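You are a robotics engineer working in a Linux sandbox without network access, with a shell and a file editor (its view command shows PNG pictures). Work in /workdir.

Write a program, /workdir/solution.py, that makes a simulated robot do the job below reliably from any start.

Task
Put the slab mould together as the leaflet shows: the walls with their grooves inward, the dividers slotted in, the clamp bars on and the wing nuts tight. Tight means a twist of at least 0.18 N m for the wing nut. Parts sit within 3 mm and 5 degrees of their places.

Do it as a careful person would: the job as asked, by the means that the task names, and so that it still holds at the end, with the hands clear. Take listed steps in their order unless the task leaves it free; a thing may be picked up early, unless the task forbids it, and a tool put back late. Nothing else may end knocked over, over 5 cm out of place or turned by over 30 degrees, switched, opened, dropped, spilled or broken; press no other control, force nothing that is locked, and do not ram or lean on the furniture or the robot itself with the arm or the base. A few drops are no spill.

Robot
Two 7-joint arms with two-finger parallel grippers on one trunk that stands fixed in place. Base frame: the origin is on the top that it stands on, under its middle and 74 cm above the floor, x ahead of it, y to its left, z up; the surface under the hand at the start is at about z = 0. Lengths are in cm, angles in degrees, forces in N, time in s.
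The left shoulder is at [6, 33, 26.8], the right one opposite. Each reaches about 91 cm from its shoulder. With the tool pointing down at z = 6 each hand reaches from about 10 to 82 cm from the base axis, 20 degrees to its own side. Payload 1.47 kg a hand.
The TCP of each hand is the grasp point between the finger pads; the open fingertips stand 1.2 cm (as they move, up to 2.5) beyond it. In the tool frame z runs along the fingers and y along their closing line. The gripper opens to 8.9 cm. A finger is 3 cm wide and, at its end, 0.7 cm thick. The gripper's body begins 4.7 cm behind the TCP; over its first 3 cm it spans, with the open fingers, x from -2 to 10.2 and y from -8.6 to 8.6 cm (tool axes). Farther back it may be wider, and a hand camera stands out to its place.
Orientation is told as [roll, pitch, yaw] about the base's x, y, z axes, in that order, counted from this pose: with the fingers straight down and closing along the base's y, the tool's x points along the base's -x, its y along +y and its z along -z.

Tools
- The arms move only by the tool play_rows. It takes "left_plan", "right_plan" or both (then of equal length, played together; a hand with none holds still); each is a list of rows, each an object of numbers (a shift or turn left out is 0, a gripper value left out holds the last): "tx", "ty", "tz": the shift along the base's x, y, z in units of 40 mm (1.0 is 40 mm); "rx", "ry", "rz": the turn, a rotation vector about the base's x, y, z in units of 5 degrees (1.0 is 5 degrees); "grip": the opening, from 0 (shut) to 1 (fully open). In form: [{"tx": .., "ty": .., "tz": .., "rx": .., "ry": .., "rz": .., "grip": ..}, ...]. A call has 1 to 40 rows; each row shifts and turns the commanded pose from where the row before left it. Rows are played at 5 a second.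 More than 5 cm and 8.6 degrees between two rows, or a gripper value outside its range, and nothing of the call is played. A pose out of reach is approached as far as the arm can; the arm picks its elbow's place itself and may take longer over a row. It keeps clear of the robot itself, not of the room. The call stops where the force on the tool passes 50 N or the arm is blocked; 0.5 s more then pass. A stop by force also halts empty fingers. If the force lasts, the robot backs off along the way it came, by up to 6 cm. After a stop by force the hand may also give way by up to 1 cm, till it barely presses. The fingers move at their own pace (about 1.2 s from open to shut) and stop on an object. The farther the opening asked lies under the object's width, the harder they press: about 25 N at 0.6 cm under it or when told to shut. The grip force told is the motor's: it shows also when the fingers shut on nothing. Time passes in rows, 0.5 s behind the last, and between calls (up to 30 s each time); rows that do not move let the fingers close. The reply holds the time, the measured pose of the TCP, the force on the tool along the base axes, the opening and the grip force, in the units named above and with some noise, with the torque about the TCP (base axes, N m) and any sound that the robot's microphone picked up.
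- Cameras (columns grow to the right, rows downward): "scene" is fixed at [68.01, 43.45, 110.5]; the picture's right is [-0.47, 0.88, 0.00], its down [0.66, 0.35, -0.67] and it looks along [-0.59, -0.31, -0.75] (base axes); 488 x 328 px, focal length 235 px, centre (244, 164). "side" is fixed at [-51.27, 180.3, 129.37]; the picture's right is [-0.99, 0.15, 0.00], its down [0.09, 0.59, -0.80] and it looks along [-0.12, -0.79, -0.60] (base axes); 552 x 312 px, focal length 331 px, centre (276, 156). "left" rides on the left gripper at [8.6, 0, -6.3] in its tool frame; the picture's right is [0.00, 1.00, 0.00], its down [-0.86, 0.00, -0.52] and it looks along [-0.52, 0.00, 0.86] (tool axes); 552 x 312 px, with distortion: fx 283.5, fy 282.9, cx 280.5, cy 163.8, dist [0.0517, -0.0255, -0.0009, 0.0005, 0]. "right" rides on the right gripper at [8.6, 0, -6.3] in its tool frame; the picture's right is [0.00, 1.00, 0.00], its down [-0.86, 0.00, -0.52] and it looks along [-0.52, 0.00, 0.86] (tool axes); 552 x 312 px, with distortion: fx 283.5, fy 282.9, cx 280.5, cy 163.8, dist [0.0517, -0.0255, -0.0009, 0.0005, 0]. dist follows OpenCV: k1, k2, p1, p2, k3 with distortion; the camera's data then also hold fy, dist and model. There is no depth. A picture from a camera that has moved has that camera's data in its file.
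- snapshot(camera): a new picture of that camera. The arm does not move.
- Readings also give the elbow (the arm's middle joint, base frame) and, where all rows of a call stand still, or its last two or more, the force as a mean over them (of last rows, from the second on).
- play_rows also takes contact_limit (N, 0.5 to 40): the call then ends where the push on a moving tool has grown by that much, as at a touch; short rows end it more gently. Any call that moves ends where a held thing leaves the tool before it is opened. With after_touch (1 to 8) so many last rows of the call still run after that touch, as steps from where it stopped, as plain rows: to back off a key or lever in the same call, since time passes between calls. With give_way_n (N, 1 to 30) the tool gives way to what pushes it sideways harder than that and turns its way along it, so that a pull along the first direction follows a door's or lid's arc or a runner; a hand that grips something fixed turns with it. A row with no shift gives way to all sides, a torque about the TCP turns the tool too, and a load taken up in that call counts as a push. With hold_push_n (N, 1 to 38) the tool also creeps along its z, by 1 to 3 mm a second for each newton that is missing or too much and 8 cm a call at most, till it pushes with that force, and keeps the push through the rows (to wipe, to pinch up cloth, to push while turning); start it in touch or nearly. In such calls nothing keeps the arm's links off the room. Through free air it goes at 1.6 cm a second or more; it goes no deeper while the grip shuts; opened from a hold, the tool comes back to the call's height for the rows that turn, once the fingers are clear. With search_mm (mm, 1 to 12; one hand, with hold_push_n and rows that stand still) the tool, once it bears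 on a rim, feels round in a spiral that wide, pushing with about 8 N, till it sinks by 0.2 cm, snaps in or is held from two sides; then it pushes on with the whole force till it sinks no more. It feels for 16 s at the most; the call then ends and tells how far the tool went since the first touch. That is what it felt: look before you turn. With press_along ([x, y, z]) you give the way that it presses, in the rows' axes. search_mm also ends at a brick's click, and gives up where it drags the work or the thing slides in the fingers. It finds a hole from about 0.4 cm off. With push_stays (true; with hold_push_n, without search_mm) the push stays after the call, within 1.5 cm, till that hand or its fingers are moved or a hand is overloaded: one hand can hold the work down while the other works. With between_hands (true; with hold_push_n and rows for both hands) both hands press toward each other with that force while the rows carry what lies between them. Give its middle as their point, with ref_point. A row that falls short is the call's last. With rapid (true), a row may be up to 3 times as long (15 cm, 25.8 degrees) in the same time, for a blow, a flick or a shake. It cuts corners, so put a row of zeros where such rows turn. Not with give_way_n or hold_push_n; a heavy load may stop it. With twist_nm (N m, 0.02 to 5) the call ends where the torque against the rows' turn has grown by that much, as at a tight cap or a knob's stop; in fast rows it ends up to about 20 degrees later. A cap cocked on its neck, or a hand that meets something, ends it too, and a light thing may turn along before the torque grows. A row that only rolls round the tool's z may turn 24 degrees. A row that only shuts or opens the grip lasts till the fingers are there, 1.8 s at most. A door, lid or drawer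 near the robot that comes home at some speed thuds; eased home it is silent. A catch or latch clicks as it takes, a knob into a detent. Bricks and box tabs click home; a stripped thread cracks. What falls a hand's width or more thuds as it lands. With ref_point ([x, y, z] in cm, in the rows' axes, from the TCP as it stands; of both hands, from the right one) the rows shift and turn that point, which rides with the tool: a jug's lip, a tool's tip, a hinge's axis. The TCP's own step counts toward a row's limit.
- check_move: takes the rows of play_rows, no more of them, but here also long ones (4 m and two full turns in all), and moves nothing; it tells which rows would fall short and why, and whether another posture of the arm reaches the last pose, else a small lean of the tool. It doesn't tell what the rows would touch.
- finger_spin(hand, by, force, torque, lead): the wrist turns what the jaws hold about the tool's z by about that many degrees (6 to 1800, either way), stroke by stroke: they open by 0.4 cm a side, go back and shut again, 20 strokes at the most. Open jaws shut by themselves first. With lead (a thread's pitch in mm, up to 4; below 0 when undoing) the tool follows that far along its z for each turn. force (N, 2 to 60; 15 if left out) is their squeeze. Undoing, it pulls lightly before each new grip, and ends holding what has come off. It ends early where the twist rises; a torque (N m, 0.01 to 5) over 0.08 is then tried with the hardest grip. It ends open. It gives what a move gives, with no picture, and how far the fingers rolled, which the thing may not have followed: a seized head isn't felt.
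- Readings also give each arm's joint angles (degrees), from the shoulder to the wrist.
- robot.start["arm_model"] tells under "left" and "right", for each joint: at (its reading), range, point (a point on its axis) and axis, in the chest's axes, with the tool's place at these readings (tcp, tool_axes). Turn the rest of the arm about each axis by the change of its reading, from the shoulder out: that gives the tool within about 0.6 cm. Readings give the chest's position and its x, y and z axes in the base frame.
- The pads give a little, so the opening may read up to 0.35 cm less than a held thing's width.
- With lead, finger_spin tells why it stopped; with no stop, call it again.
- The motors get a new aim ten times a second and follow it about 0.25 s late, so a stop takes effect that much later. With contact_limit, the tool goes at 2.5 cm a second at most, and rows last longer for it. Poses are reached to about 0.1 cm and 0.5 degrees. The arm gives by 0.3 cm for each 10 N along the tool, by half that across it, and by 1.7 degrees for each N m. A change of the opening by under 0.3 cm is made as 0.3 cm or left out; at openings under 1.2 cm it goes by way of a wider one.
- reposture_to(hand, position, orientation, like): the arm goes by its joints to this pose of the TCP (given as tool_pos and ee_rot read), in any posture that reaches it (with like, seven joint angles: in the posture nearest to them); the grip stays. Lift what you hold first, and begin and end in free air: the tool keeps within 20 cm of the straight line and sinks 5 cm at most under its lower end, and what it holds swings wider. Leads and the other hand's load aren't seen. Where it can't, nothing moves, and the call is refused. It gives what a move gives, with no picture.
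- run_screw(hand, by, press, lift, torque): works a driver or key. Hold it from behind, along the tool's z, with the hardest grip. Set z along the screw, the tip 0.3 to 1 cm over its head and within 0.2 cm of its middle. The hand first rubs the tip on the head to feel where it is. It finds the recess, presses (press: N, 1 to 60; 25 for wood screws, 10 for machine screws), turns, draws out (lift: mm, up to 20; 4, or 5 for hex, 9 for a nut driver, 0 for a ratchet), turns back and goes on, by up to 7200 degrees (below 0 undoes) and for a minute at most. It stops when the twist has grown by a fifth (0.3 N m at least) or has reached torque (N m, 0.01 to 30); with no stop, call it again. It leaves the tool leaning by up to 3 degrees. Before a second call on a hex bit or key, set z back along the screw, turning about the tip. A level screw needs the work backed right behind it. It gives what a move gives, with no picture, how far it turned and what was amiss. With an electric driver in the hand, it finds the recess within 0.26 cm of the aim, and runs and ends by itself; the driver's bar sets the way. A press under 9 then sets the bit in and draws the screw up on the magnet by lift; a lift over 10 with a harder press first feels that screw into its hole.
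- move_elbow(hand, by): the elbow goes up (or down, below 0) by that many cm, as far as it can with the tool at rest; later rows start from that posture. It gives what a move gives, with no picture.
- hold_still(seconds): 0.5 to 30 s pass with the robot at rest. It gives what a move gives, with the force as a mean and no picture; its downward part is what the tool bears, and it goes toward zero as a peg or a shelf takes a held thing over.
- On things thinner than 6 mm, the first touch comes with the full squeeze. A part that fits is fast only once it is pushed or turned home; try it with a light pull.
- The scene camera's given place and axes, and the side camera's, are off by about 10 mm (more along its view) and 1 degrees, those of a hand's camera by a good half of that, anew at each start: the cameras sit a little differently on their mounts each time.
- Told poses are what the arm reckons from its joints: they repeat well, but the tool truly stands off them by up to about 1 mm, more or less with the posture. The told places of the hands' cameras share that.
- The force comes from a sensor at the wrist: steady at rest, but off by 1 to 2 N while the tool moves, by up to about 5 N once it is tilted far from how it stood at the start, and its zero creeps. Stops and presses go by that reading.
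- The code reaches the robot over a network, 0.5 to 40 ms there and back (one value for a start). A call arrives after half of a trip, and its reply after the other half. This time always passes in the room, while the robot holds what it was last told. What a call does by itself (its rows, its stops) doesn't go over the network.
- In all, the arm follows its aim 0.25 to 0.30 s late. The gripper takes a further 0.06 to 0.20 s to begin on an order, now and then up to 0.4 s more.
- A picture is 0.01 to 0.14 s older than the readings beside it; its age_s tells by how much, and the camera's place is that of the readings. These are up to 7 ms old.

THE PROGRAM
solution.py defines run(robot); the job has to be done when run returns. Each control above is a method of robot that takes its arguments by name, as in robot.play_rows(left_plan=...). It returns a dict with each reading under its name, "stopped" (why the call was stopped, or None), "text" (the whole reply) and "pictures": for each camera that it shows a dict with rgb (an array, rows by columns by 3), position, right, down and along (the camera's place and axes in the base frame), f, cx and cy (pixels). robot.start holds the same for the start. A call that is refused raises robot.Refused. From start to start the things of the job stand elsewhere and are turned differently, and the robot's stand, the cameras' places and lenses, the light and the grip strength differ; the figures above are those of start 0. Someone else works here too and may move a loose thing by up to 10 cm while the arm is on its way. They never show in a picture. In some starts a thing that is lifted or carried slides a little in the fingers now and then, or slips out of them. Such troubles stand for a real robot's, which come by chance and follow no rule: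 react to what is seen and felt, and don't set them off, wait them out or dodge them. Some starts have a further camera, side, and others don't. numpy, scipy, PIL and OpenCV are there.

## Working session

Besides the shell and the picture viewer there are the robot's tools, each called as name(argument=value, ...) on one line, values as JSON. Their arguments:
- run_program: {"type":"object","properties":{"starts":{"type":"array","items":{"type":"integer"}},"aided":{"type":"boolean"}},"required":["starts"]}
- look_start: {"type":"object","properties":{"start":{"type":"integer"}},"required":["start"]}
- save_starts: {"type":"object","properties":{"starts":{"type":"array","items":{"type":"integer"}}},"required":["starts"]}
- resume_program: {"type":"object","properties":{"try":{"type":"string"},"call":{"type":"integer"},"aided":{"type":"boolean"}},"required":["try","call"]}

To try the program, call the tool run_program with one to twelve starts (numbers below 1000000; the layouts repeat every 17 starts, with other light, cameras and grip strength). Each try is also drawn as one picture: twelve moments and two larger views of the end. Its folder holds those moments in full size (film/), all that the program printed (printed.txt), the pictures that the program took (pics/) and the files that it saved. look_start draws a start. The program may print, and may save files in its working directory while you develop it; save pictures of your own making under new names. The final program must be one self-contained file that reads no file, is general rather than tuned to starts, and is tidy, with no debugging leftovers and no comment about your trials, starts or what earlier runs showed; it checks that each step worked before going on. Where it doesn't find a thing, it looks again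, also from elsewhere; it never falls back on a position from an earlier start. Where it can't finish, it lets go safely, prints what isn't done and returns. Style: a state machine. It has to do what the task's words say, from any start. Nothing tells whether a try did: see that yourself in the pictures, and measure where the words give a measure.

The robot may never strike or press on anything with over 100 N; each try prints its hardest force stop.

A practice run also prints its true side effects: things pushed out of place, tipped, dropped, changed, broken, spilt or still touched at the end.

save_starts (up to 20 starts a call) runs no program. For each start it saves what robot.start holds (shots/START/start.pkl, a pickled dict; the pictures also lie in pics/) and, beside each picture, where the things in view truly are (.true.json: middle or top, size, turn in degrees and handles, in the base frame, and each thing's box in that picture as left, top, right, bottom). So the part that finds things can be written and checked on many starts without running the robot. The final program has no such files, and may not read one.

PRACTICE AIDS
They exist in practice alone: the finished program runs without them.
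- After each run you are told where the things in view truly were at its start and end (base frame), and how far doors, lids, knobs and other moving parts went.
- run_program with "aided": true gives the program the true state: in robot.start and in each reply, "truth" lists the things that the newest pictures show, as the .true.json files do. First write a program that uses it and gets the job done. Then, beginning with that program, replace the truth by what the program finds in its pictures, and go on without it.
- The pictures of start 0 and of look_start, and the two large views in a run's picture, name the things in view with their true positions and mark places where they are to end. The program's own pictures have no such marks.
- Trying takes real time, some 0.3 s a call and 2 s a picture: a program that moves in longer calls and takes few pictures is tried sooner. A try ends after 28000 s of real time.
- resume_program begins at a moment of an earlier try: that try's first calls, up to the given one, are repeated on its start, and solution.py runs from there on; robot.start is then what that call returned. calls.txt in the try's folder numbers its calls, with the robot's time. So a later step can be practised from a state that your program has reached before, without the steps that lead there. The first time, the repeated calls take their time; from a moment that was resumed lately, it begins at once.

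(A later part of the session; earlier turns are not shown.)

```bash
cd /workdir && sed -n 1,520p src/h_job.py
```

```text
# ---------------------------------------------------------------- the job

OUTLOOKS = ((28, 20, 42), (44, 14, 42), (14, 52, 42))
PECKS = [(0, 0, 0), (0, 0.06, 0), (0, -0.06, 0), (0.07, 0, 0), (-0.07, 0, 0), (0, 0, 0.4), (0, 0, -0.4),
         (0.06, 0.1, 0), (-0.06, -0.1, 0), (-0.12, 0.05, 0), (0.12, -0.05, 0)]
NUT_PECKS = [np.zeros(3)] + [radius * direction(angle) for radius, step in ((0.13, 60), (0.26, 30))
                             for angle in range(90, 450, step)]
NUDGES = [(0, 0), (0.09, 0), (-0.09, 0), (0.17, 0), (-0.17, 0), (0, 0.09), (0, -0.09)]
REACHES = [(0, 0), (0, 0.2), (0, -0.2), (0, 0.4), (0, -0.4), (0.4, 0), (-0.4, 0)]
IN_HAND = (0.3, 0.15, 0.3, 3, 5, 2)
OVER_STUDS = STUD_TOP + 2.5
LOOSENED = 0.9
TIGHT = 0.36  # N m, with a margin for the noise of the reading and for settling
STROKE_END = 195
SLACK = 90  # degrees by which a wing nut first stays short of the bar
SETBACKS_PER_PART, SETBACKS_IN_ALL = 8, 30


class Job:
    """The state machine. Each state is a method that returns the next state, or None at the end."""

    def __init__(self, robot):
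        link = Link(robot)
        self.arms = [Arm(link, hand) for hand in HANDS]
        self.room = Room(self.arms)
        self.planner = Planner(self.room)
        self.views, self.bench = [], None
        self.plan = self.goal = self.sought = self.stray = None
        self.unchecked = False
        self.setbacks = self.all_setbacks = 0

    @property
    def mould(self):
        return self.room.mould

    @property
    def hold(self):
        return self.plan.holds[0]

    def nearest_first(self, point):
        return sorted(self.arms, key=lambda arm: np.linalg.norm((point - arm.chain.shoulder)[:2]))

    # ------------------------------------------------------------ finding everything

    def look_around(self):
        """Each hand turns on the spot, high up, to find the base and the leaflet."""
        for arm in self.arms:
            arm.line(arm.pose.at_height(max(38, arm.pose.p[2])))
            spot = arm.pose.p
            if self.setbacks:
                spot = OUTLOOKS[self.setbacks % len(OUTLOOKS)] * np.array([1, np.sign(arm.chain.shoulder[1]), 1])
                self.room.park(self.room.other(arm))
            azimuth = heading(spot - arm.chain.shoulder)
            rolls = np.linspace(30, 330, 5)[::1 if (arm.pose.yaw + 180 - azimuth) % 360 < 180 else -1]
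            arm.reposture(Pose(spot, tool_axes(azimuth + rolls[0])))
            for roll in rolls:
                arm.line(Pose(spot, tool_axes(azimuth + roll)))
                self.views.append(self.room.view(arm))
            arm.straighten()
        base = find_base(self.views)
        if base is None:
            raise Trouble("the base was not found")
        for arm in self.arms:
            white_balance(self.views, base, arm.eye)
        self.note_surroundings(base)
        self.room.mould = Mould(base)
        return self.calibrate

    def note_surroundings(self, base):
        """The leaflet tells how the bench is laid out, and where the wall behind it is."""
        leaflet = find_leaflet(self.views, base)
        if leaflet is None:
            raise Trouble("the leaflet was not found")
        self.room.fixtures = leaflet_boxes(leaflet) + wall_boxes(leaflet)
        self.room.other_work = leaflet_boxes(leaflet, 36, 120)
        self.bench = Pose(base.p, leaflet.R)

    def calibrate(self):
        """Views of the base from all round give its place, and how the cameras sit on the hands."""
        base = self.mould.base
        middle = base.pose(FLOOR_TOP * Z)
        for arm in self.nearest_first(middle)[::-1]:
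            poses = self.room.viewpoints(arm, middle, 30, 5)
            poses += self.room.viewpoints(arm, middle, 25, 2, slants=(0, 15, 45))[::-1]
            self.views += self.room.views_from(arm, poses)
        eyes, trials = [arm.eye for arm in self.arms], []
        for quarter in (0, 90):
            for eye in eyes:
                eye.error = np.zeros(6)
            group = Group([Thing(BASE, base.pose.turned(quarter * Z))], (1, 1, 0.05, 0, 0, 4))
            fit(self.views, [group], eyes=eyes, reaches=(12, 9) + COARSE)
            trials.append((group.quality, group.things[0].pose, [eye.error for eye in eyes]))
        quality, base.pose, errors = max(trials, key=lambda trial: trial[0])
        log('  calibrate', [t[0] for t in trials], base.pose.p, base.pose.yaw, errors)
        if quality < 0.6:
            raise Trouble("the base's outline does not fit the pictures")
        for eye, error in zip(eyes, errors):
            eye.error = error
            white_balance(self.views, base.pose, eye)
        self.note_surroundings(base.pose.at_height(0))
        return self.survey

    def look_over(self, spots, distance, count):
        """Views of spots on the bench, each by the nearer arm that can see it."""
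        plans = {arm: [] for arm in self.arms}
        for spot in spots:
            wanted = count
            for arm in self.nearest_first(spot):
                poses = self.room.viewpoints(arm, spot, distance, wanted) if wanted else []
                plans[arm] += poses
                wanted -= len(poses)
        return [view for arm, poses in plans.items() for view in self.room.views_from(arm, poses)]

    def survey(self):
        """Finds the parts in their holders and the wing nuts on the bench."""
        room, base = self.room, self.mould.base
        self.views += self.look_over(self.bench([(x, 3, 3) for x in (-36, -22, 22, 36)]), 30, 2)
        for kinds, count in (([LONG_WALL], 2), ([SHORT_WALL], 2), ([ONE_SLOT, TWO_SLOT], 3), ([BAR], 2)):
            frame = self.bench.at_height(base.pose.p[2] + HOLDER_TOP)
            room.loose += find_standing(self.views, kinds, frame, (56, 28), room.things, count)
        groups = [Group([base], (1, 1, 0.1, 0, 0, 4))] + [Group([thing], LOOSE) for thing in room.loose]
        fit(self.views, groups, eyes=[arm.eye for arm in self.arms], reaches=(5,) + FINE)
        self.mould.level = base.pose.p[2]
        for kinds, width, rim in (((LONG_WALL, SHORT_WALL), 20.0, 2.5), ((ONE_SLOT, TWO_SLOT), 21.5, 1.75)):
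            parts = [thing for thing in room.loose if thing.kind in kinds]
            if parts:
                holder = Holder(parts, self.bench, width, rim)
                room.fixtures += holder.boxes
                room.free_spots += holder.free_spots
                room.other_work += holder.beyond if ONE_SLOT in kinds else Boxes()
        room.loose += find_nuts(self.views, self.bench, (65, 50), (0.9,), room.things)
        log('  eyes', [a.eye.error for a in self.arms], [round(g.quality, 2) for g in groups], 'base', base.pose.p, base.pose.yaw)
        log(*['  found %s %s %.1f\n' % (t.kind.name, t.middle, t.pose.yaw) for t in room.loose])
        self.setbacks = 0
        return self.make_room

    def make_room(self):
        """Where a place lies too near a shoulder for either hand, draws the empty base a little way on by a rail."""
        base, shift = self.mould.base, self.planner.best_slide()
        log('  slide', shift)
        holds = [hold for hold in self.planner.picks(base, RAIL_GRIPS)
                 if self.room.effort(hold.arm, (base.pose @ hold.grip.pose).moved(shift), 1, base) < math.inf]
        if not shift.any() or not holds:
            return self.choose
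        arm, grip = holds[0].arm, holds[0].grip
        self.room.park(self.room.other(arm))
        arm.set_opening(grip.opening)
        self.room.go(arm, (base.pose @ grip.pose).raised(8))
        arm.straighten()
        self.mould.measure([self.room.view(arm)], self.room.things)
        goal = base.pose @ grip.pose
        arm.line(goal.raised(1.5))
        arm.feel(goal.p - arm.pose.p)
        if arm.pose.p[2] > goal.p[2] + 0.3 or not grip.fits(arm.shut()):
            arm.release(grip.opening)
            raise Trouble("the fingers missed the base's rail")
        start = arm.pose.p
        arm.feel(shift, limit=25, step=0.3)
        log('  slid', arm.pose.p - start, arm.wrench())
        self.mould.move_to(base.pose.moved((arm.pose.p - start) * [1, 1, 0]))
        arm.release(grip.opening)
        self.mould.measure([self.room.view(arm)], self.room.things)
        return self.choose

    def find_mould(self):
        """Looks for the mould anew, from all sides."""
        base = self.mould.base.pose
        for arm in self.arms:
            self.room.back_out(arm)
        views = self.look_over([base(FLOOR_TOP * Z)], 36, 5)
        found = find_base(views)
        if found is None:
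            raise MouldMoved("the mould was not found")
        self.mould.move_to(flat(*found.p[:2], base.p[2], base.yaw + wrap(found.yaw - base.yaw, 90)))
        self.mould.measure(views, self.room.things, 1.5)
        return self.regroup

    def find(self, views, kind, point, radius):
        """Adds a part that the views show near a point to those known; tells whether there was one."""
        if kind is NUT:
            found = find_nuts(views, flat(*point[:2]), (radius, radius), (0.9, 3.0, 8.5), self.room.things)
        else:
            targets = [self.mould.target(place) for place in self.mould.open_places() if place.kind is kind]
            found = find_stray(views, kind, point, radius, self.room.things, self.room.fixtures, targets)
        log('  find', kind.name, point, [(t.middle, t.pose.R[2]) for t in found])
        self.room.loose += found
        self.stray = min(found, key=lambda thing: np.linalg.norm(thing.middle - point), default=None)
        return bool(found)

    def search_near(self):
        """Looks from all sides where a part was last known to be, and then round that spot."""
        kind, spot = self.sought[0], np.r_[self.sought[1][:2], 2.0]
        views = self.look_over([spot], 28, 4)
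        if not self.find(views, kind, spot, 15):
            views += self.look_over([spot + 17 * direction(angle) for angle in range(0, 360, 90)], 30, 2)
            self.find(views, kind, spot, 30)
        return self.choose

    def search_wide(self):
        """Looks over the whole bench, spot by spot, for a part of the kind that is wanted next."""
        kind = self.mould.open_places()[0].kind
        spots = self.bench([(x, y, 2) for x in (0, -28, 28, -52, 52) for y in (4, -20)])
        for spot in spots:
            if self.find(self.look_over([spot], 32, 3), kind, spot, 20):
                return self.choose
        print(f"No {kind.name} was found.")
        return self.give_up

    # ------------------------------------------------------------ fetching a part

    def choose(self):
        """Chooses the next part, its place, the hands and the grips; a part that had strayed goes first."""
        places = self.mould.open_places()
        if not places:
            return self.tighten if self.mould.untried else self.finish
        things = [thing for thing in self.room.loose if thing.kind is places[0].kind]
        if not things:
            return self.search_wide
        for place, thing in itertools.product(places, things):
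            if self.mould.contains(place, thing):
                return self.adopt(place, thing)
        self.plan = self.best_plan(places, things)
        if not self.plan:
            self.room.loose.remove(things[0])
            raise Missing(f"no way was found to fetch a {things[0].kind.name}", things[0].kind, things[0].middle)
        log('  plan', self.plan.thing.kind.name, self.plan.thing.middle, [(h.arm.hand, h.grip.pose.p, h.grip.pose.R[:, 2], round(h.cost, 1), h.place and h.place.pose.p, h.turn) for h in self.plan.holds], [m.p for m in self.plan.meetings], self.plan.spot and self.plan.spot.p)
        return self.hover

    def best_plan(self, places, things):
        """The plan for one of the things, or None. Only where it must does a hand go where other work may stand."""
        for cautious in (True, False):
            self.room.cautious = cautious
            plan = self.planner.plan(places, [self.stray]) if self.stray in things else None
            plan = plan or self.planner.plan(places, things) or self.planner.push_free(things[0], blindly=not cautious)
            if plan:
                return plan
        return None

    def adopt(self, place, thing):
        """Goes on with a part that has slipped into its place."""
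        if thing.kind is not NUT:
            self.room.loose.remove(thing)
            place.thing = Thing(place.kind, self.mould.target(place))
            return self.choose
        thing.pose = flat(*self.mould.target(place).p[:2], self.mould.base.pose.p[2] + THREAD_TOP, thing.pose.yaw)
        self.reach_nut(place, thing)
        self.room.loose.remove(thing)
        thing.pose = self.target.at_height(self.target.p[2] + self.nut_gap() - 0.1).turned(-self.swept(thing.pose.yaw) * Z)
        self.hold.arm.set_opening(STROKE_OPENING)
        return self.run_down

    def hover(self):
        """Looks at the part from just above; if it has moved, the plan is made anew."""
        thing, arm, grip = self.plan.thing, self.hold.arm, self.hold.grip
        pose, stance = thing.pose, thing.stance
        self.room.park(self.room.other(arm))
        arm.set_opening(grip.opening)
        self.room.go(arm, (pose @ grip.pose).backed(7))
        arm.straighten()
        if not relocate(thing, self.room.view(arm), self.room.things):
            self.room.loose.remove(thing)
            raise Missing(f"the {thing.kind.name} is not where it was", thing.kind, thing.middle)
        self.goal = thing.stance @ stance.inv() @ pose @ grip.pose
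        shift, turn = pose.gap(thing.pose)
        log('  relocated', thing.middle, shift, turn)
        return self.choose if np.linalg.norm(shift) > 1 or np.linalg.norm(turn) > 15 else self.reach_down

    def reach_down(self):
        """Feels down to the part; after a touch just short of the goal, the fingertips keep a little above that."""
        arm, grip, along = self.hold.arm, self.hold.grip, self.goal.R[:, 2]
        arm.line(self.goal.backed(3.5))
        touched = arm.feel(self.goal.p + 0.3 * grip.low * along - arm.pose.p, step=0.3)
        log('  down', touched, arm.pose.gap(self.goal))
        if touched and (self.goal.p - arm.pose.p) @ along > 0.5:
            arm.release(grip.opening)
            raise Trouble(f"the fingers met something at the {self.plan.thing.kind.name}")
        if touched:
            arm.play([row(-(0.12 + finger_reach(grip.width) - finger_reach(grip.opening)) * along), row()])
        return self.pick_up if self.plan.push is None else self.push_part

    def push_part(self):
        """Pushes a part that no hand can get at a little way on."""
        thing, arm = self.plan.thing, self.hold.arm
        self.room.loose.remove(thing)
        arm.feel(self.plan.push, limit=5, step=0.25)
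        log('  pushed', self.plan.push, arm.pose.p - self.goal.p)
        clear = arm.pose.moved(-0.5 * unit(self.plan.push))
        arm.follow([clear, clear.backed(8)])
        arm.set_opening(FULL_OPEN)
        raise Missing(f"the {thing.kind.name} had to be pushed free", thing.kind, thing.middle + self.plan.push)

    def pick_up(self):
        """Shuts the fingers on the part and lifts it."""
        thing, arm, grip = self.plan.thing, self.hold.arm, self.hold.grip
        width = arm.shut()
        log('  gripped', width, grip.width, arm.pose.gap(self.goal))
        if not (grip.fits(width) or self.plan.spot and width > 0.2):
            arm.release(grip.opening)
            raise Trouble(f"the fingers missed the {thing.kind.name}")
        self.room.loose.remove(thing)
        arm.take(thing)
        arm.play([row(0.5 * Z), row()])
        if arm.feel(1.6 * Z, limit=10, step=0.4):
            arm.release(grip.opening)
            raise Missing(f"the {thing.kind.name} did not come free", thing.kind, thing.middle)
        arm.line(self.room.within_reach(arm, arm.pose.raised(5)))
        return self.size_up if grip.askew and thing.kind is not NUT else self.carry

    def size_up(self):
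        """Sees how far a part that was taken askew has turned between the pads, and plans the rest of its way anew."""
        arm, grip, thing = self.hold.arm, self.hold.grip, self.plan.thing
        view, pads = self.room.view(arm), arm.pose.backed(-2)
        groups = [Group([Thing(thing.kind, arm.load.pose.turned(roll * pads.R[:, 0], pads.p))], IN_HAND, pads)
                  for roll in range(-28, 29, 7)]
        for group in groups:
            fit([view], [group], reaches=(5,) + FINE)
        best = max(groups, key=lambda group: group.quality + group.ends_quality / 2)
        log('  size up', [(round(g.quality, 2), round(g.ends_quality, 2), (arm.pose.inv() @ g.things[0].pose).R[1].round(2)) for g in groups], grip.pose.inv().R[1])
        if best.found:
            arm.held.pose = arm.pose.inv() @ best.things[0].pose
        grip.pose = arm.held.pose.inv()
        puts = self.planner.puts(self.mould.open_places())
        plans = (way(thing, puts, [self.hold]) for way in (self.planner.pass_once, self.planner.pass_twice))
        self.plan = next(filter(None, plans), self.plan)
        return self.carry

    def carry(self):
        if len(self.plan.holds) > 1:
            return self.hand_over
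        return self.lay_down if self.plan.spot else self.set_level

    def hand_over(self):
        """The other hand takes the part in free air."""
        giving, taking = self.plan.holds[:2]
        giver, taker = giving.arm, taking.arm
        self.room.park(taker)
        self.room.go(giver, giver.holding(self.plan.meetings[0]))
        giver.straighten()
        taker.set_opening(taking.grip.opening)
        self.room.go(taker, (giver.load.pose @ taking.grip.pose).backed(7))
        load = giver.load
        refit(load, [self.room.view(giver), self.room.view(taker)], IN_HAND, giver.pose.backed(-2))
        giver.held.pose = giver.pose.inv() @ load.pose
        if not self.reach_for(giver, taker, taking.grip):
            raise Trouble(f"the {taker.hand} hand could not take the {load.kind.name}")
        taker.take(Thing(load.kind, giver.load.pose @ taking.grip.symmetry))
        taking.grip = taking.grip.mirrored(taking.grip.symmetry)
        del self.plan.holds[0], self.plan.meetings[0]
        giver.release(giving.grip.opening)
        self.room.park(giver)
        return self.carry

    @staticmethod
    def reach_for(giver, taker, grip):
        """Feels in with open fingers, a little to one side after each bump; tells whether they got the part."""
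        for aside in REACHES:
            giver.check_hold()
            goal = giver.load.pose @ grip.pose @ Pose(np.r_[aside, 0])
            taker.line(goal.backed(3.5))
            taker.feel(goal.p - taker.pose.p, limit=2.5, step=0.25)
            log('  reach', aside, taker.pose.gap(goal))
            if np.linalg.norm(goal.p - taker.pose.p) < 0.3 and grip.fits(taker.shut()):
                log('  taken', taker.opening, taker.wrench())
                return True
            taker.release(grip.opening)
        return False

    def lay_down(self):
        """Lays the part on a free spot, to be fetched from there."""
        arm, kind = self.hold.arm, self.plan.thing.kind
        self.room.park(self.room.other(arm))
        self.room.go(arm, self.plan.spot.raised(6))
        arm.line(self.plan.spot.raised(2))
        if not arm.feel(-3 * Z, limit=2.0):
            raise Trouble(f"the {kind.name} found nothing to lie on")
        self.sought = kind, arm.pose.p
        self.setbacks += 1
        arm.release(arm.opening + 2)
        return self.search_near if self.setbacks <= SETBACKS_PER_PART else self.give_up

    # ------------------------------------------------------------ putting it in its place

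    @property
    def target(self):
        return self.mould.target(self.hold.place, self.hold.turn)

    @property
    def foot(self):
        """Height of the held part's foot over the base's."""
        return self.hold.arm.load.pose.p[2] - self.mould.base.pose.p[2]

    def aim(self, height, aside=(0, 0, 0)):
        """The tool's pose that holds the part over its place, with its foot at a height; aside is x, y and yaw."""
        part = self.target.at_height(self.mould.base.pose.p[2] + height) @ flat(aside[0], aside[1], 0, aside[2])
        return self.hold.arm.holding(part)

    def rest(self):
        """The first rest on which the hand can set its part down, as the part's pose there."""
        arm, base = self.hold.arm, self.mould.base.pose
        hand, obstacles = gripper_boxes(self.hold.grip.width + LOOSENED), self.room.obstacles(arm)
        rests = [flat(*base((x, y, z)), self.target.yaw + turn) for x, y, z, turn in self.hold.place.rests]
        return max(rests, key=lambda rest: min(0.25, *(self.room.gap(arm, arm.holding(via), hand, obstacles, 8)
                                                       for via in (rest, rest.at_height(OVER_STUDS)))))

    def set_level(self):
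        """Sets the part down on a rest for a moment, which tells its height in the fingers.

        If it has slid, or has not gone in before, the fingers let it stand level there and take it anew.
        """
        arm, grip, kind = self.hold.arm, self.hold.grip, self.hold.place.kind
        self.room.park(self.room.other(arm))
        self.room.go(arm, arm.holding(self.rest().at_height(OVER_STUDS)))
        arm.straighten()
        self.mould.measure([self.room.view(arm)], self.room.things + [arm.load])
        rest = self.rest()
        self.room.go(arm, arm.holding(rest.at_height(OVER_STUDS)))
        arm.line(arm.holding(rest.raised(2.8)))
        touched = arm.feel(-3.8 * Z, limit=3 if kind is NUT else 6, step=0.12)
        excess = arm.load.pose.p[2] - rest.p[2]
        log('  rest', touched, self.mould.base.pose.local(rest.p), round(excess, 3), arm.wrench())
        if not touched or excess > 2.5:
            raise Trouble(f"the {kind.name} did not meet the mould as it should")
        standing = flat(*arm.load.pose.p[:2], rest.p[2], arm.load.pose.yaw)
        if abs(excess) > (0.3 if kind is NUT else 0.15) or self.plan.misses:
            arm.set_opening(grip.width + LOOSENED)
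            arm.feel((standing @ grip.pose).p - arm.pose.p)
            log('  anew', arm.pose.gap(standing @ grip.pose))
            if not grip.fits(arm.shut()):
                arm.release(grip.opening)
                raise Missing(f"the fingers lost the {kind.name} on the mould", kind, rest.p)
        arm.take(Thing(kind, standing))
        arm.line(arm.pose.raised(OVER_STUDS - rest.p[2]))
        return self.line_up

    def line_up(self):
        """Brings the part just over its place, by views that show both."""
        arm, place = self.hold.arm, self.hold.place
        self.room.go(arm, self.aim(OVER_STUDS))
        arm.straighten()
        arm.line(self.aim(place.entry + 0.8))
        seen = False
        for _ in range(2):
            arm.settle(self.aim(place.entry + 0.5))
            seen = self.measure(0.09 if seen else 0.5)
            log('  line up', arm.pose.gap(self.aim(place.entry + 0.5)))
        return self.seat

    def measure(self, doubt):
        """One view shows both the held part and the mould; tells whether the part was made out."""
        arm = self.hold.arm
        view, load = self.room.view(arm), arm.load
        seen = load.kind is NUT or refit(load, [view], (doubt, 0.1, 0, 0, 0, 0.3), Pose(arm.pose.p, load.pose.R))
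        arm.held.pose = arm.pose.inv() @ load.pose
        self.mould.measure([view], self.room.things + [load], 0.15)
        return seen

    def seat(self):
        """Lowers the part very gently, a little to one side each time that it stands on a rim.

        After a miss the tries are spread more widely; a wing nut that misses again is laid down and taken anew.
        """
        arm, place, misses = self.hold.arm, self.hold.place, self.plan.misses
        pecks, limit = (NUT_PECKS, 2.0) if place.kind is NUT else (PECKS, 1.0)
        if misses:
            spread = (1 + misses / 2) * np.array([0.17, 0.17, 0] if place.kind is NUT else [0.08, 0.08, 0.3])
            pecks = pecks[:1] + list(spread * self.room.chance.normal(size=(14, 3)))
        for aside in pecks:
            arm.settle(self.aim(place.entry + 0.3, aside))
            log('   peck', np.round(aside, 2), self.target.local(arm.load.pose.p), round(wrap(arm.load.pose.yaw - self.target.yaw), 2))
            arm.feel((place.entry - 0.45 - self.foot) * Z, limit=limit, step=0.06)
            log('     at', round(self.foot - place.entry, 2), self.target.local(arm.load.pose.p))
            entered = self.foot < place.entry - 0.3
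            if entered and self.press_home():
                self.plan.thing.pose = self.target.at_height(self.mould.base.pose.p[2] + place.home)
                return self.run_down if place.kind is NUT else self.let_go
            arm.play(rows_between(arm.pose, arm.pose.raised(place.entry + 0.3 - self.foot), 0.5))
            if entered:
                break
        self.plan.misses += 1
        if place.kind is NUT and misses:
            self.plan.spot = self.planner.laying_pose(arm, self.plan.thing)
        raise Trouble(f"the {place.kind.name} did not go in")

    def press_home(self):
        """Slides the part down in its guides, with a nudge where it catches; tells whether it is far enough in."""
        arm, place = self.hold.arm, self.hold.place
        axes, last = self.target.R[:, :2], np.zeros(2)
        for nudge in np.array(NUDGES):
            if nudge.any():
                arm.play([row(0.25 * Z), row(axes @ (nudge - last))])
                last = nudge
            arm.feel((place.home - 0.3 - self.foot) * Z, limit=4.5)
            log('   pressed', nudge, round(self.foot - place.home, 2), [w @ self.target.R for w in arm.wrench()])
            if self.foot < place.home + 0.15:
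                return True
        arm.play([row(-axes @ last)])
        return self.foot < place.home + 0.25 * (place.entry - place.home)

    def let_go(self):
        """Lets go of the part, and presses both its ends down."""
        arm, place, grip = self.hold.arm, self.hold.place, self.hold.grip
        place.thing, self.unchecked = Thing(place.kind, self.target), True
        arm.set_opening(grip.opening)
        arm.line(arm.pose.raised(5))
        far = -np.sign(grip.pose.p[0]) * place.kind.length * np.array([0.3, 0.15, 0])
        excess = [self.press(place.thing, spots, 12) for spots in (far, -far)]
        if abs(excess[0]) > 0.3:
            excess[0] = self.press(place.thing, far, 12)
        if np.abs(excess).max() > 0.3:
            place.thing, self.unchecked = None, False
            raise Missing(f"the {place.kind.name} is not down in its place", place.kind, self.target.p)
        return self.check_part

    def check_part(self):
        """Checks from above that the part is in its place."""
        arm, place = self.hold.arm, self.hold.place
        self.unchecked = False
        self.room.go(arm, (place.thing.pose @ self.hold.grip.pose).backed(7))
```

```bash
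cd /workdir && sed -n 520,700p src/h_job.py
```

```text
        self.room.go(arm, (place.thing.pose @ self.hold.grip.pose).backed(7))
        arm.set_opening(FULL_OPEN)
        astray = self.mould.measure([self.room.view(arm)], self.room.things)
        log(*['     %s %s %.2f\n' % (p.kind.name, (self.mould.base.pose.inv() @ p.thing.pose).p - p.pose.p, wrap((self.mould.base.pose.inv() @ p.thing.pose).yaw - p.pose.yaw, 180)) for p in self.mould.places if p.thing])
        if place.thing in astray:
            place.thing = None
            raise Missing(f"the {place.kind.name} does not sit in its place", place.kind, self.target.p)
        self.setbacks = 0
        return self.choose

    def press(self, thing, spots, force):
        """Presses on a part with shut fingers, at the first spot in reach; returns by how much it stands too high."""
        arm, start = self.hold.arm, self.hold.arm.pose
        tips = [Pose(thing.pose((spot, 0, thing.kind.height)), start.R) for spot in spots]
        tools = [tip.backed(finger_reach(0)).raised(1.5 * abs(start.R[2, 0])) for tip in tips]
        hand, obstacles = gripper_boxes(0), self.room.obstacles(arm)
        tool = next((tool for tool in tools if self.room.gap(arm, tool.raised(1), hand, obstacles, 4) > 0.5), tools[-1])
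        arm.shut()
        arm.follow([tool.at_height(start.p[2]), tool.raised(1.6)])
        arm.feel(-2.4 * Z, limit=force, step=0.2)
        excess = arm.pose.p[2] - tool.p[2]
        log('  press', thing.kind.name, thing.pose.local(tool.p), round(excess, 3), arm.read('contact_force'))
        arm.line(tool.at_height(start.p[2]))
        return excess

    # ------------------------------------------------------------ the wing nuts

    def reach_nut(self, place, nut):
        """Brings open fingers down round a wing nut that is on its stud."""
        puts = self.planner.puts([place], nut)
        if not puts:
            raise Trouble("no hand can turn the wing nut")
        self.plan = Plan(nut, puts[:1])
        arm = self.hold.arm
        self.room.park(self.room.other(arm))
        arm.set_opening(STROKE_OPENING)
        self.room.go(arm, self.stroke_pose.raised(STROKE_LIFT))
        arm.straighten()
        self.mould.measure([self.room.view(arm)], self.room.things)
        arm.line(self.stroke_pose.raised(1.5))
        if arm.feel(self.stroke_pose.p - arm.pose.p, step=0.3):
            raise Trouble("the fingers met something at the wing nut")

    def swept(self, yaw):
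        """How many degrees into a stroke a wing nut's yaw lies."""
        return wrap(self.target.yaw - yaw - 100) + 100

    @property
    def stroke_pose(self):
        """The tool's pose on the wing nut, as early in a stroke as its wings allow."""
        nut = self.plan.thing.pose
        angle = wrap(self.swept(nut.yaw) - 80, 180) + 80
        return self.target.at_height(nut.p[2] + 0.1).turned(-angle * Z) @ self.hold.grip.pose

    def regrip(self):
        """Opens the fingers, rolls back and takes the wings anew."""
        arm, start = self.hold.arm, self.stroke_pose
        arm.held = None
        back = self.swept(arm.pose.yaw + 180) - self.swept(start.yaw + 180)
        arm.play([row(opening=STROKE_OPENING)] + roll_rows(back, 22.5))
        arm.play(rows_between(arm.pose, start) + [row(opening=0)])
        log('  regrip', round(self.swept(start.yaw + 180)), arm.opening, arm.pose.gap(start), arm.read('contact_force'), arm.link.reading['clock'])
        if not self.hold.grip.fits(arm.opening):
            arm.release(STROKE_OPENING, STROKE_LIFT)
            self.hold.place.thing = None
            raise Missing("the fingers missed the wing nut on its stud", NUT, start.p)

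    def turn_nut(self, angle, step, **limit):
        """Screws the wing nut on by an angle, or to the end of the stroke; tells whether it was stopped early."""
        arm, nut = self.hold.arm, self.plan.thing
        if arm.held or arm.opening > 1 or self.swept(arm.pose.yaw + 180) > STROKE_END - 15:
            self.regrip()
        before = self.swept(arm.pose.yaw + 180)
        stopped = arm.play(roll_rows(-min(angle, STROKE_END - before), step), **limit)
        turned = self.swept(arm.pose.yaw + 180) - before
        nut.pose = flat(*self.target.p[:2], nut.pose.p[2] - THREAD_PITCH * turned / 360, arm.pose.yaw + 180)
        log('   turned', round(turned, 1), bool(stopped), 'deg %.0f' % ((self.target.p[2] - nut.pose.p[2]) * 3600), arm.read('contact_force'), arm.read('wrist_torque'), arm.opening, said(arm.link.reading['text']))
        return stopped is not None

    def nut_gap(self):
        """How far the wing nut is over the bar, as a touch on its wings tells."""
        self.hold.arm.release(STROKE_OPENING, 3)
        return self.press(Thing(NUT, self.target), [0], 3)

    def run_down(self):
        """Spins the wing nut down to just over the bar, for one tight nut alone would tip the bar up."""
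        nut, place = self.plan.thing, self.hold.place
        for _ in range(16):
            left = (nut.pose.p[2] - self.target.p[2]) / THREAD_PITCH * 360 - SLACK
            if left < 10 or self.turn_nut(left, 22.5, twist_nm=0.2):
                break
        if abs(self.nut_gap()) > 0.3:
            raise Missing("the wing nut has not gone down its stud", NUT, nut.middle)
        place.thing, self.setbacks = nut, 0
        return self.choose

    def tighten(self):
        """Turns the next wing nut till it meets the bar, then step by step till it bears the twist of a tight one."""
        place = self.mould.untried[0]
        self.reach_nut(place, place.thing)
        arm = self.hold.arm
        idle = arm.twist(2)
        for _ in range(6):
            if self.turn_nut(180, 5, twist_nm=0.15):
                break
        for _ in range(40):
            self.turn_nut(4, 2)
            twist = arm.read("wrist_torque")[2] - idle
            twist = arm.twist(6) - idle if twist > TIGHT - 0.12 else twist
            log('    twist', round(twist, 3), round(idle, 3))
            if twist > TIGHT:
                arm.release(STROKE_OPENING, STROKE_LIFT)
                del self.mould.untried[0]
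                self.setbacks = 0
                return self.choose
        arm.release(STROKE_OPENING, STROKE_LIFT)
        raise Trouble("the wing nut does not get tight")

    # ------------------------------------------------------------ setbacks and the end

    def setback(self, state, trouble):
        """The state to go on with after a trouble."""
        print(f"Setback: {trouble}.")
        self.setbacks += 1
        self.all_setbacks += 1
        if state in (self.give_up, self.finish):
            return None
        if self.setbacks > SETBACKS_PER_PART or self.all_setbacks > SETBACKS_IN_ALL:
            return self.give_up
        if state in (self.look_around, self.calibrate):
            return self.look_around
        if isinstance(trouble, MouldMoved) or state == self.find_mould:
            return self.find_mould
        if isinstance(trouble, Missing):
            self.sought = trouble.kind, trouble.point
            return self.search_near
        if state in (self.hover, self.reach_down, self.pick_up):
            self.planner.failed_picks.append(self.plan.thing.pose @ self.hold.grip.pose)
        return self.regroup

    def regroup(self):
        """Lifts the hands clear, and takes the job up again."""
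        for arm in self.arms:
            self.room.back_out(arm)
        if self.unchecked:
            return self.check_part
        return self.carry if any(arm.held for arm in self.arms) else self.choose

    def give_up(self):
        """Lays down what a hand still holds."""
        for arm in self.arms:
            if arm.held:
                with contextlib.suppress(Trouble):
                    self.room.go(arm, arm.holding(self.plan.thing.pose.raised(3)))
                arm.feel(-arm.pose.p[2] * Z, step=0.3)
                arm.release(arm.opening + 1.5)
        return self.finish

    def finish(self):
        """Takes the hands away, and tells what isn't done."""
        places = self.mould.places if self.mould else [place for step in leaflet_steps() for place in step]
        left = [place.kind.name for place in places if not place.thing]
        left += ["tightening the wing nuts"] if not self.mould or self.mould.untried else []
        print("Not done: " + ", ".join(left) + "." if left else "The mould is put together.")
        for arm in self.arms:
            with contextlib.suppress(Trouble):
                self.room.park(arm)
        return None


def run(robot):
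    job = Job(robot)
    state = job.look_around
    while state:
        try:
            state = state()
        except (Trouble, ValueError, cv2.error) as trouble:
            state = job.setback(state, trouble)
```

```bash
cd /workdir && cat src/ga_grips.py
```

```text
# ---------------------------------------------------------------- grips

class Grip:
    """A way to hold a part: the tool's pose in the part's frame, the width held and the opening before.

    A low grip needs the fingertips just above what the part lies on.
    """

    def __init__(self, pose, width, opening, cost, low=False, symmetry=Pose()):
        self.pose, self.width, self.opening, self.cost, self.low = pose, width, opening, cost, low
        self.symmetry = symmetry

    def mirrored(self, symmetry):
        return Grip(symmetry @ self.pose, self.width, self.opening, self.cost, self.low, symmetry)

    @property
    def askew(self):
        """Whether the pads meet the part at a slant."""
        return np.abs(self.pose.R[:, 1]).max() < 0.99

    def fits(self, width):
        return max(self.width - 0.4, 0.15) < width < self.width + 0.35

    def leaves_room_for(self, other):
        """Whether a second hand can hold the part at the same time, and come and go."""
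        if self.pose.R[:, 2] @ other.pose.R[:, 2] < -0.75:
            return False
        ours, theirs = (joined(gripper_boxes(grip.opening).placed(grip.pose.backed(back)) for back in (0, 4))
                        for grip in (self, other))
        return ours.distance(theirs) > 0.45


def side_grips(kind, quarters, offsets, leans):
    """Grips from the long sides of a part, off its middle toward the camera, with the tool's pitch and roll."""
    grips = []
    for quarter, yaw, offset, (pitch, roll) in itertools.product(quarters, (0, 180), offsets, leans):
        width, height = (kind.height, kind.width) if quarter % 180 else (kind.width, kind.height)
        R = tool_axes(yaw, pitch, roll)
        slope, corner = abs(R[2, 1]), 1.5 * abs(R[2, 0])
        bite = min(1.6, 0.42 * height) + slope * width / 2 if roll else height - min(0.2, height / 4)
        depth = min(2.7, bite - corner)
        if depth > 0.15 * height:
            held = min(depth, height)
            opening = width + (1.0 + slope * held if roll else 1.5)
            tip = (height / 2 - depth) * Z - offset * direction(yaw) + (held / 2 - depth) * R[1, 2] / R[2, 2] * Y
            pose = Pose(kind.middle, spin(quarter * X)) @ Pose(tip, R).backed(finger_reach(width))
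            cost = abs(pitch) / 8 + (pitch < 0) + abs(roll) / (3 if width > height else 5) + abs(offset - offsets[0]) / 3
            grips.append(Grip(pose, width, opening, cost, low=height < 1 or roll != 0))
    return grips


def nut_grips(nut, twists, pitches, offsets):
    """Grips from above on a nut as it lies; without a twist the fingers close on the ends of its wings.

    Leaning fingers take it with their low corners, and then hold the hub better than the wings.
    """
    corners, hub, grips = nut.pose(NUT_PIECES.reshape(-1, 3)), nut.pose(0.7 * Z), []
    for twist, pitch, offset in itertools.product(twists, pitches, offsets):
        yaw = nut.pose.yaw + 90 + twist
        across, R = (corners - hub) @ direction(yaw + 90), tool_axes(yaw, pitch)
        shift = (offset - np.clip(0.035 * pitch, -1.15, 1.15)) * direction(yaw)
        shift += (across.max() + across.min()) / 2 * direction(yaw + 90)
        tip = Pose(hub + shift, R).at_height(max(corners[:, 2].min(), -0.1) + 0.12 + 1.5 * abs(R[2, 0]))
        cost = abs(offset) / 2 + (pitch / 16) ** 2 * (1.5 if abs(wrap(twist, 180)) < 35 else 1)
        width = np.ptp(across)
        grips.append(Grip(nut.pose.inv() @ tip.backed(finger_reach(width)), width, width + 1.0, cost, low=True))
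    return grips


def pushing_grips(thing, way):
    """Places for shut fingertips just behind a part, from which they can push it one way; they may lean for reach."""
    corners, fingers, across, grips = thing.boxes.corners()[0], finger_boxes(0), np.cross(Z, way), []
    behind = thing.middle + (((corners - thing.middle) @ way).min() - 2.6) * way
    for aside, height, turn, lean in itertools.product((0, 1.5, -1.5), (0.2, 1.1, 2.2), range(0, 360, 90), (0, 20, 35)):
        tool = Pose(behind + aside * across, spin(lean * across) @ tool_axes(heading(way) + turn)).backed(finger_reach(0))
        tool = tool.raised(corners[:, 2].min() + height - fingers.placed(tool).corners()[..., 2].min())
        before, after = (fingers.placed(tool.moved(step * way)).distance(thing.boxes) for step in (0, 3))
        if before > 0.3 and after < -0.35 * thing.kind.size.min():
            grips.append(Grip(thing.pose.inv() @ tool, 0, 0, abs(aside) + height + lean / 20))
    return grips


SEATING_GRIPS = {kind: side_grips(kind, [0], offsets, [(pitch, 0) for pitch in (0, 12, -12, 24)]) for kind, offsets in (
    (LONG_WALL, (1.6, 4.0)), (SHORT_WALL, (1.5, 4.0)), (TWO_SLOT, (1.5, 4.0)), (ONE_SLOT, (2.4, 4.5)), (BAR, (4.6, 7.0)))}
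SEATING_GRIPS[NUT] = [Grip(Pose(1.3 * Z, TOOL_DOWN).backed(finger_reach(NUT.width)), NUT.width, 1.5, 0.0)]
RAIL_GRIPS = [Grip(Pose((0, side * RAIL_AT, PLATE_TOP + 0.2), tool_axes(yaw)).backed(finger_reach(RAIL_WIDTH)),
                   RAIL_WIDTH, RAIL_WIDTH + 0.65, 0.0) for side in (1, -1) for yaw in (0, 180)]


def passing_grips(kind, leans):
    """Grips from all sides and all along a part, for a hand that only passes it on."""
    far, end = kind.length / 2 - 2.2, kind.length / 2 - 0.3
    return side_grips(kind, range(0, 360, 90), (3.5, far, 0, -3.5, -far, end, -end), leans)


# ---------------------------------------------------------------- planning

SLIDE = 4.0


class Hold:
    """One hand's share in moving a part. The hand that seats it has a place, and the turn that the part gets there."""

    def __init__(self, arm, grip, cost, place=None, turn=0):
        self.arm, self.grip, self.cost, self.place, self.turn = arm, grip, cost, place, turn

    def mirrored(self, symmetry):
        return Hold(self.arm, self.grip.mirrored(symmetry), self.cost, self.place, self.turn)


class Plan:
    """How a part gets to its place: the holds, and its poses where two hands meet.

    A plan with a spot only lays the part down again, with the tool at that pose; one with a push only shifts it.
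    """

    def __init__(self, thing, holds, meetings=(), spot=None, push=None):
        self.thing, self.holds, self.meetings = thing, list(holds), list(meetings)
        self.spot, self.push = spot, push
        self.misses = 0


def cheapest_first(holds):
    return sorted((hold for hold in holds if hold.cost < math.inf), key=lambda hold: hold.cost)


class Planner:
    """Chooses hands and grips."""

    def __init__(self, room):
        self.room = room
        self.failed_picks = []

    def pick_cost(self, arm, grip, thing):
        pose = thing.pose @ grip.pose
        if pose.R[2, 2] > -0.5:
            return math.inf
        failures = sum(np.linalg.norm(pose.p - other.p) < 1.2 and (pose.R * other.R).sum() > 2.9 for other in self.failed_picks)
        return grip.cost + 3 * failures + 6 * (1 + pose.R[2, 2]) + self.room.effort(arm, pose, grip.opening, thing)

    def picks(self, thing, grips):
        return cheapest_first(Hold(arm, grip, self.pick_cost(arm, grip, thing)) for arm in self.room.arms for grip in grips)

    def puts(self, places, thing=None):
        """All the holds with which a part can be seated in one of the places."""
        @functools.cache
        def effort(arm, grip, place, turn):
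            opening, approach = (STROKE_OPENING, STROKE_LIFT) if place.kind is NUT else (grip.opening, 7)
            return self.room.effort(arm, self.room.mould.target(place, turn) @ grip.pose, opening, thing, approach)

        return cheapest_first(
            Hold(arm, grip, grip.cost + max(effort(arm, grip, place, (turn + more) % 360) for more in place.sweep), place, turn)
            for arm in self.room.arms for place in places for grip in SEATING_GRIPS[place.kind] for turn in place.turns)

    def plan(self, places, things):
        """The simplest plan that brings one of the things to one of the places, or None."""
        puts = self.puts(places)
        direct = []
        for thing in things:
            thing.relabel()
            for pick in self.picks(thing, SEATING_GRIPS[thing.kind]):
                direct += [(pick.cost + put.cost - pick.grip.cost, Plan(thing, [put])) for put in puts
                           if put.arm is pick.arm and put.grip is pick.grip]
        if direct:
            return min(direct, key=lambda each: each[0])[1]
        ways = (self.pass_nut, self.set_aside) if places[0].kind is NUT else (self.pass_once, self.pass_twice)
        return next(filter(None, (way(thing, puts) for way in ways for thing in things)), None)

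    def relay(self, thing, chains, tries=12):
        """A plan for the cheapest chain of holds whose hands can meet."""
        chains = (chain for chain in sorted(chains, key=lambda chain: sum(hold.cost for hold in chain))
                  if all(giver.grip.leaves_room_for(taker.grip) for giver, taker in zip(chain, chain[1:])))
        meeting = functools.cache(lambda giver, taker: self.meeting(thing, giver, taker))
        for chain in itertools.islice(chains, tries):
            if all(meeting(*pair) for pair in zip(chain, chain[1:])):
                return Plan(thing, chain, [meeting(*pair) for pair in zip(chain, chain[1:])])
        return None

    @staticmethod
    def takers(puts):
        """For each hand and grip its best put, on every side of the part that is alike."""
        best = {(put.arm, put.grip): put for put in puts[::-1]}
        return [put.mirrored(symmetry) for put in best.values() for symmetry in put.place.kind.symmetries]

    def any_picks(self, thing):
        leans = list(itertools.product((0, 24, -24), (0, 12, -12, 20, -20, 28, -28)))
        return self.picks(thing, passing_grips(thing.kind, leans))[:16]

    def pass_once(self, thing, puts, picks=None):
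        pairs = itertools.product(self.any_picks(thing) if picks is None else picks, self.takers(puts))
        return self.relay(thing, [(pick, put) for pick, put in pairs if pick.arm is not put.arm])

    def pass_twice(self, thing, puts, picks=None):
        between = [Hold(arm, grip, grip.cost) for arm in self.room.arms for grip in passing_grips(thing.kind, [(0, 0)])]
        chains = []
        for pick in picks or self.any_picks(thing)[:6]:
            seconds = [hold for hold in between if hold.arm is not pick.arm and pick.grip.leaves_room_for(hold.grip)]
            chains += [(pick, second, put) for second in seconds for put in self.takers(puts)
                       if put.arm is pick.arm and put.grip.cost < 2]
        return self.relay(thing, chains, 24)

    def pass_nut(self, nut, puts):
        return self.pass_once(nut, puts, self.picks(nut, nut_grips(nut, (0, 180), (0, 12, -12), (0, 0.5, -0.5, 0.9, -0.9))))

    def set_aside(self, nut, _):
        """A plan that takes a nut however it can be had, and lays it down again."""
        grips = nut_grips(nut, range(0, 360, 15), (0, 14, -14, 23, -23, 30, -30, 38, -36, 46), (0, 0.5, -0.5))
        picks = self.picks(nut, grips)
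        pose = self.laying_pose(picks[0].arm, nut) if picks else None
        return Plan(nut, picks[:1], spot=pose) if pose else None

    def laying_pose(self, layer, nut):
        """The pose in which a hand lays a nut where either hand can take it from all sides; None if there is none."""
        options = []
        for spot in self.room.free_spots:
            poses = [Pose(spot + 0.1 * Z, tool_axes(yaw)).backed(finger_reach(0)) for yaw in range(0, 360, 30)]
            efforts = {arm: np.array([self.room.effort(arm, pose, 5.0, nut) for pose in poses]) for arm in self.room.arms}
            worst = sum(min(9, each.reshape(2, -1).min(0).max()) for each in efforts.values())
            options += [(worst + effort, pose) for effort, pose in zip(efforts[layer], poses) if effort < math.inf]
        return min(options, key=lambda each: each[0], default=(0, None))[1]

    def push_free(self, thing, blindly):
        """A plan that pushes a long part to where a hand can best get at it, or blindly just anywhere; or None."""
        start, options = thing.pose, []
        around = self.room.fixtures + joined(other.boxes for other in self.room.things if other is not thing)
        least = min(0, thing.boxes.distance(around)) - 0.4
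        for turn, distance in itertools.product(() if thing.kind is NUT else range(0, 360, 90), (4, 7)):
            way = direction(start.yaw + turn)
            if min(thing.boxes.placed(Pose(step * way)).distance(around) for step in range(1, distance)) > least:
                holds = [hold for hold in self.picks(thing, pushing_grips(thing, way)) if all(
                    self.room.effort(hold.arm, (start @ hold.grip.pose).moved(step * way), 0, thing) < math.inf
                    for step in (distance / 2, distance))]
                thing.pose = start.moved((distance - 1) * way)
                if holds:
                    cost = min((pick.cost for pick in self.any_picks(thing)), default=math.inf) + distance / 3
                    options.append((cost, Plan(thing, holds[:1], push=distance * way)))
                thing.pose = start
        cost, plan = min(options, key=lambda option: option[0], default=(0, None))
        return plan if blindly or cost < math.inf else None

    def best_slide(self):
        """The shift of the empty base that leaves the fewest places out of both hands' reach."""
        base, best = self.room.mould.base, (math.inf, None)
        start, around = base.pose, self.room.fixtures + joined(thing.boxes for thing in self.room.loose)
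        for way in np.zeros(3), Y, -Y, X, -X:
            base.pose = start @ Pose(SLIDE * way)
            if best[0] > 0 and (not way.any() or base.boxes.distance(around) > 0.5):
                count = sum(not self.puts([place]) for place in self.room.mould.places)
                best = min(best, (count, base.pose.p - start.p), key=lambda each: each[0])
        base.pose = start
        return best[1]

    def meeting(self, thing, giver, taker):
        """A pose of a part in which both hands can hold it, low and not over the mould; None if there is none."""
        first, second = giver.grip.pose, taker.grip.pose
        up = -unit(first.R[:, 2] + second.R[:, 2])
        side = unit(np.cross(up, first(-20 * Z) - second(-20 * Z)))
        upright = Pose((first.p + second.p) / 2, np.c_[np.cross(side, up), side, up]).inv()
        facing = heading(giver.arm.chain.shoulder - taker.arm.chain.shoulder)
        mould = self.room.mould.base.pose.p

        def awkwardness(option):
            x, y, z, swing = option
            over_mould = max(0, 21 - math.hypot(x - mould[0], y - mould[1]))
            return z / 8 + abs(swing) / 60 + over_mould / 4 + np.linalg.norm((x, y) - thing.middle[:2]) / 40

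        @functools.cache
        def clear(arm):
            return self.room.obstacles(arm, [thing], other_arm=False)

        options = itertools.product((24, 32, 40), range(-28, 29, 8), (11, 17, 25), (0, 25, -25, 50, -50, 80, -80))
        for x, y, z, swing in sorted(options, key=awkwardness):
            pose = flat(x, y, z, facing + swing) @ upright
            if thing.kind.boxes.placed(pose).distance(clear(giver.arm)) < 3:
                continue
            bodies = []
            for hold in (giver, taker):
                tool, hand = pose @ hold.grip.pose, gripper_boxes(hold.grip.opening)
                if any(self.room.gap(hold.arm, via, hand, clear(hold.arm), 17) < 2.5 for via in (tool, tool.backed(7))):
                    break
                bodies.append((hold.arm.chain.links(hold.arm.chain.solve(tool)), hand.placed(tool)))
            else:
                (links, hand), (other_links, other_hand) = bodies
                if min(links.distance(other_links + other_hand), hand.distance(other_links)) > 2:
                    return pose
        return None
```

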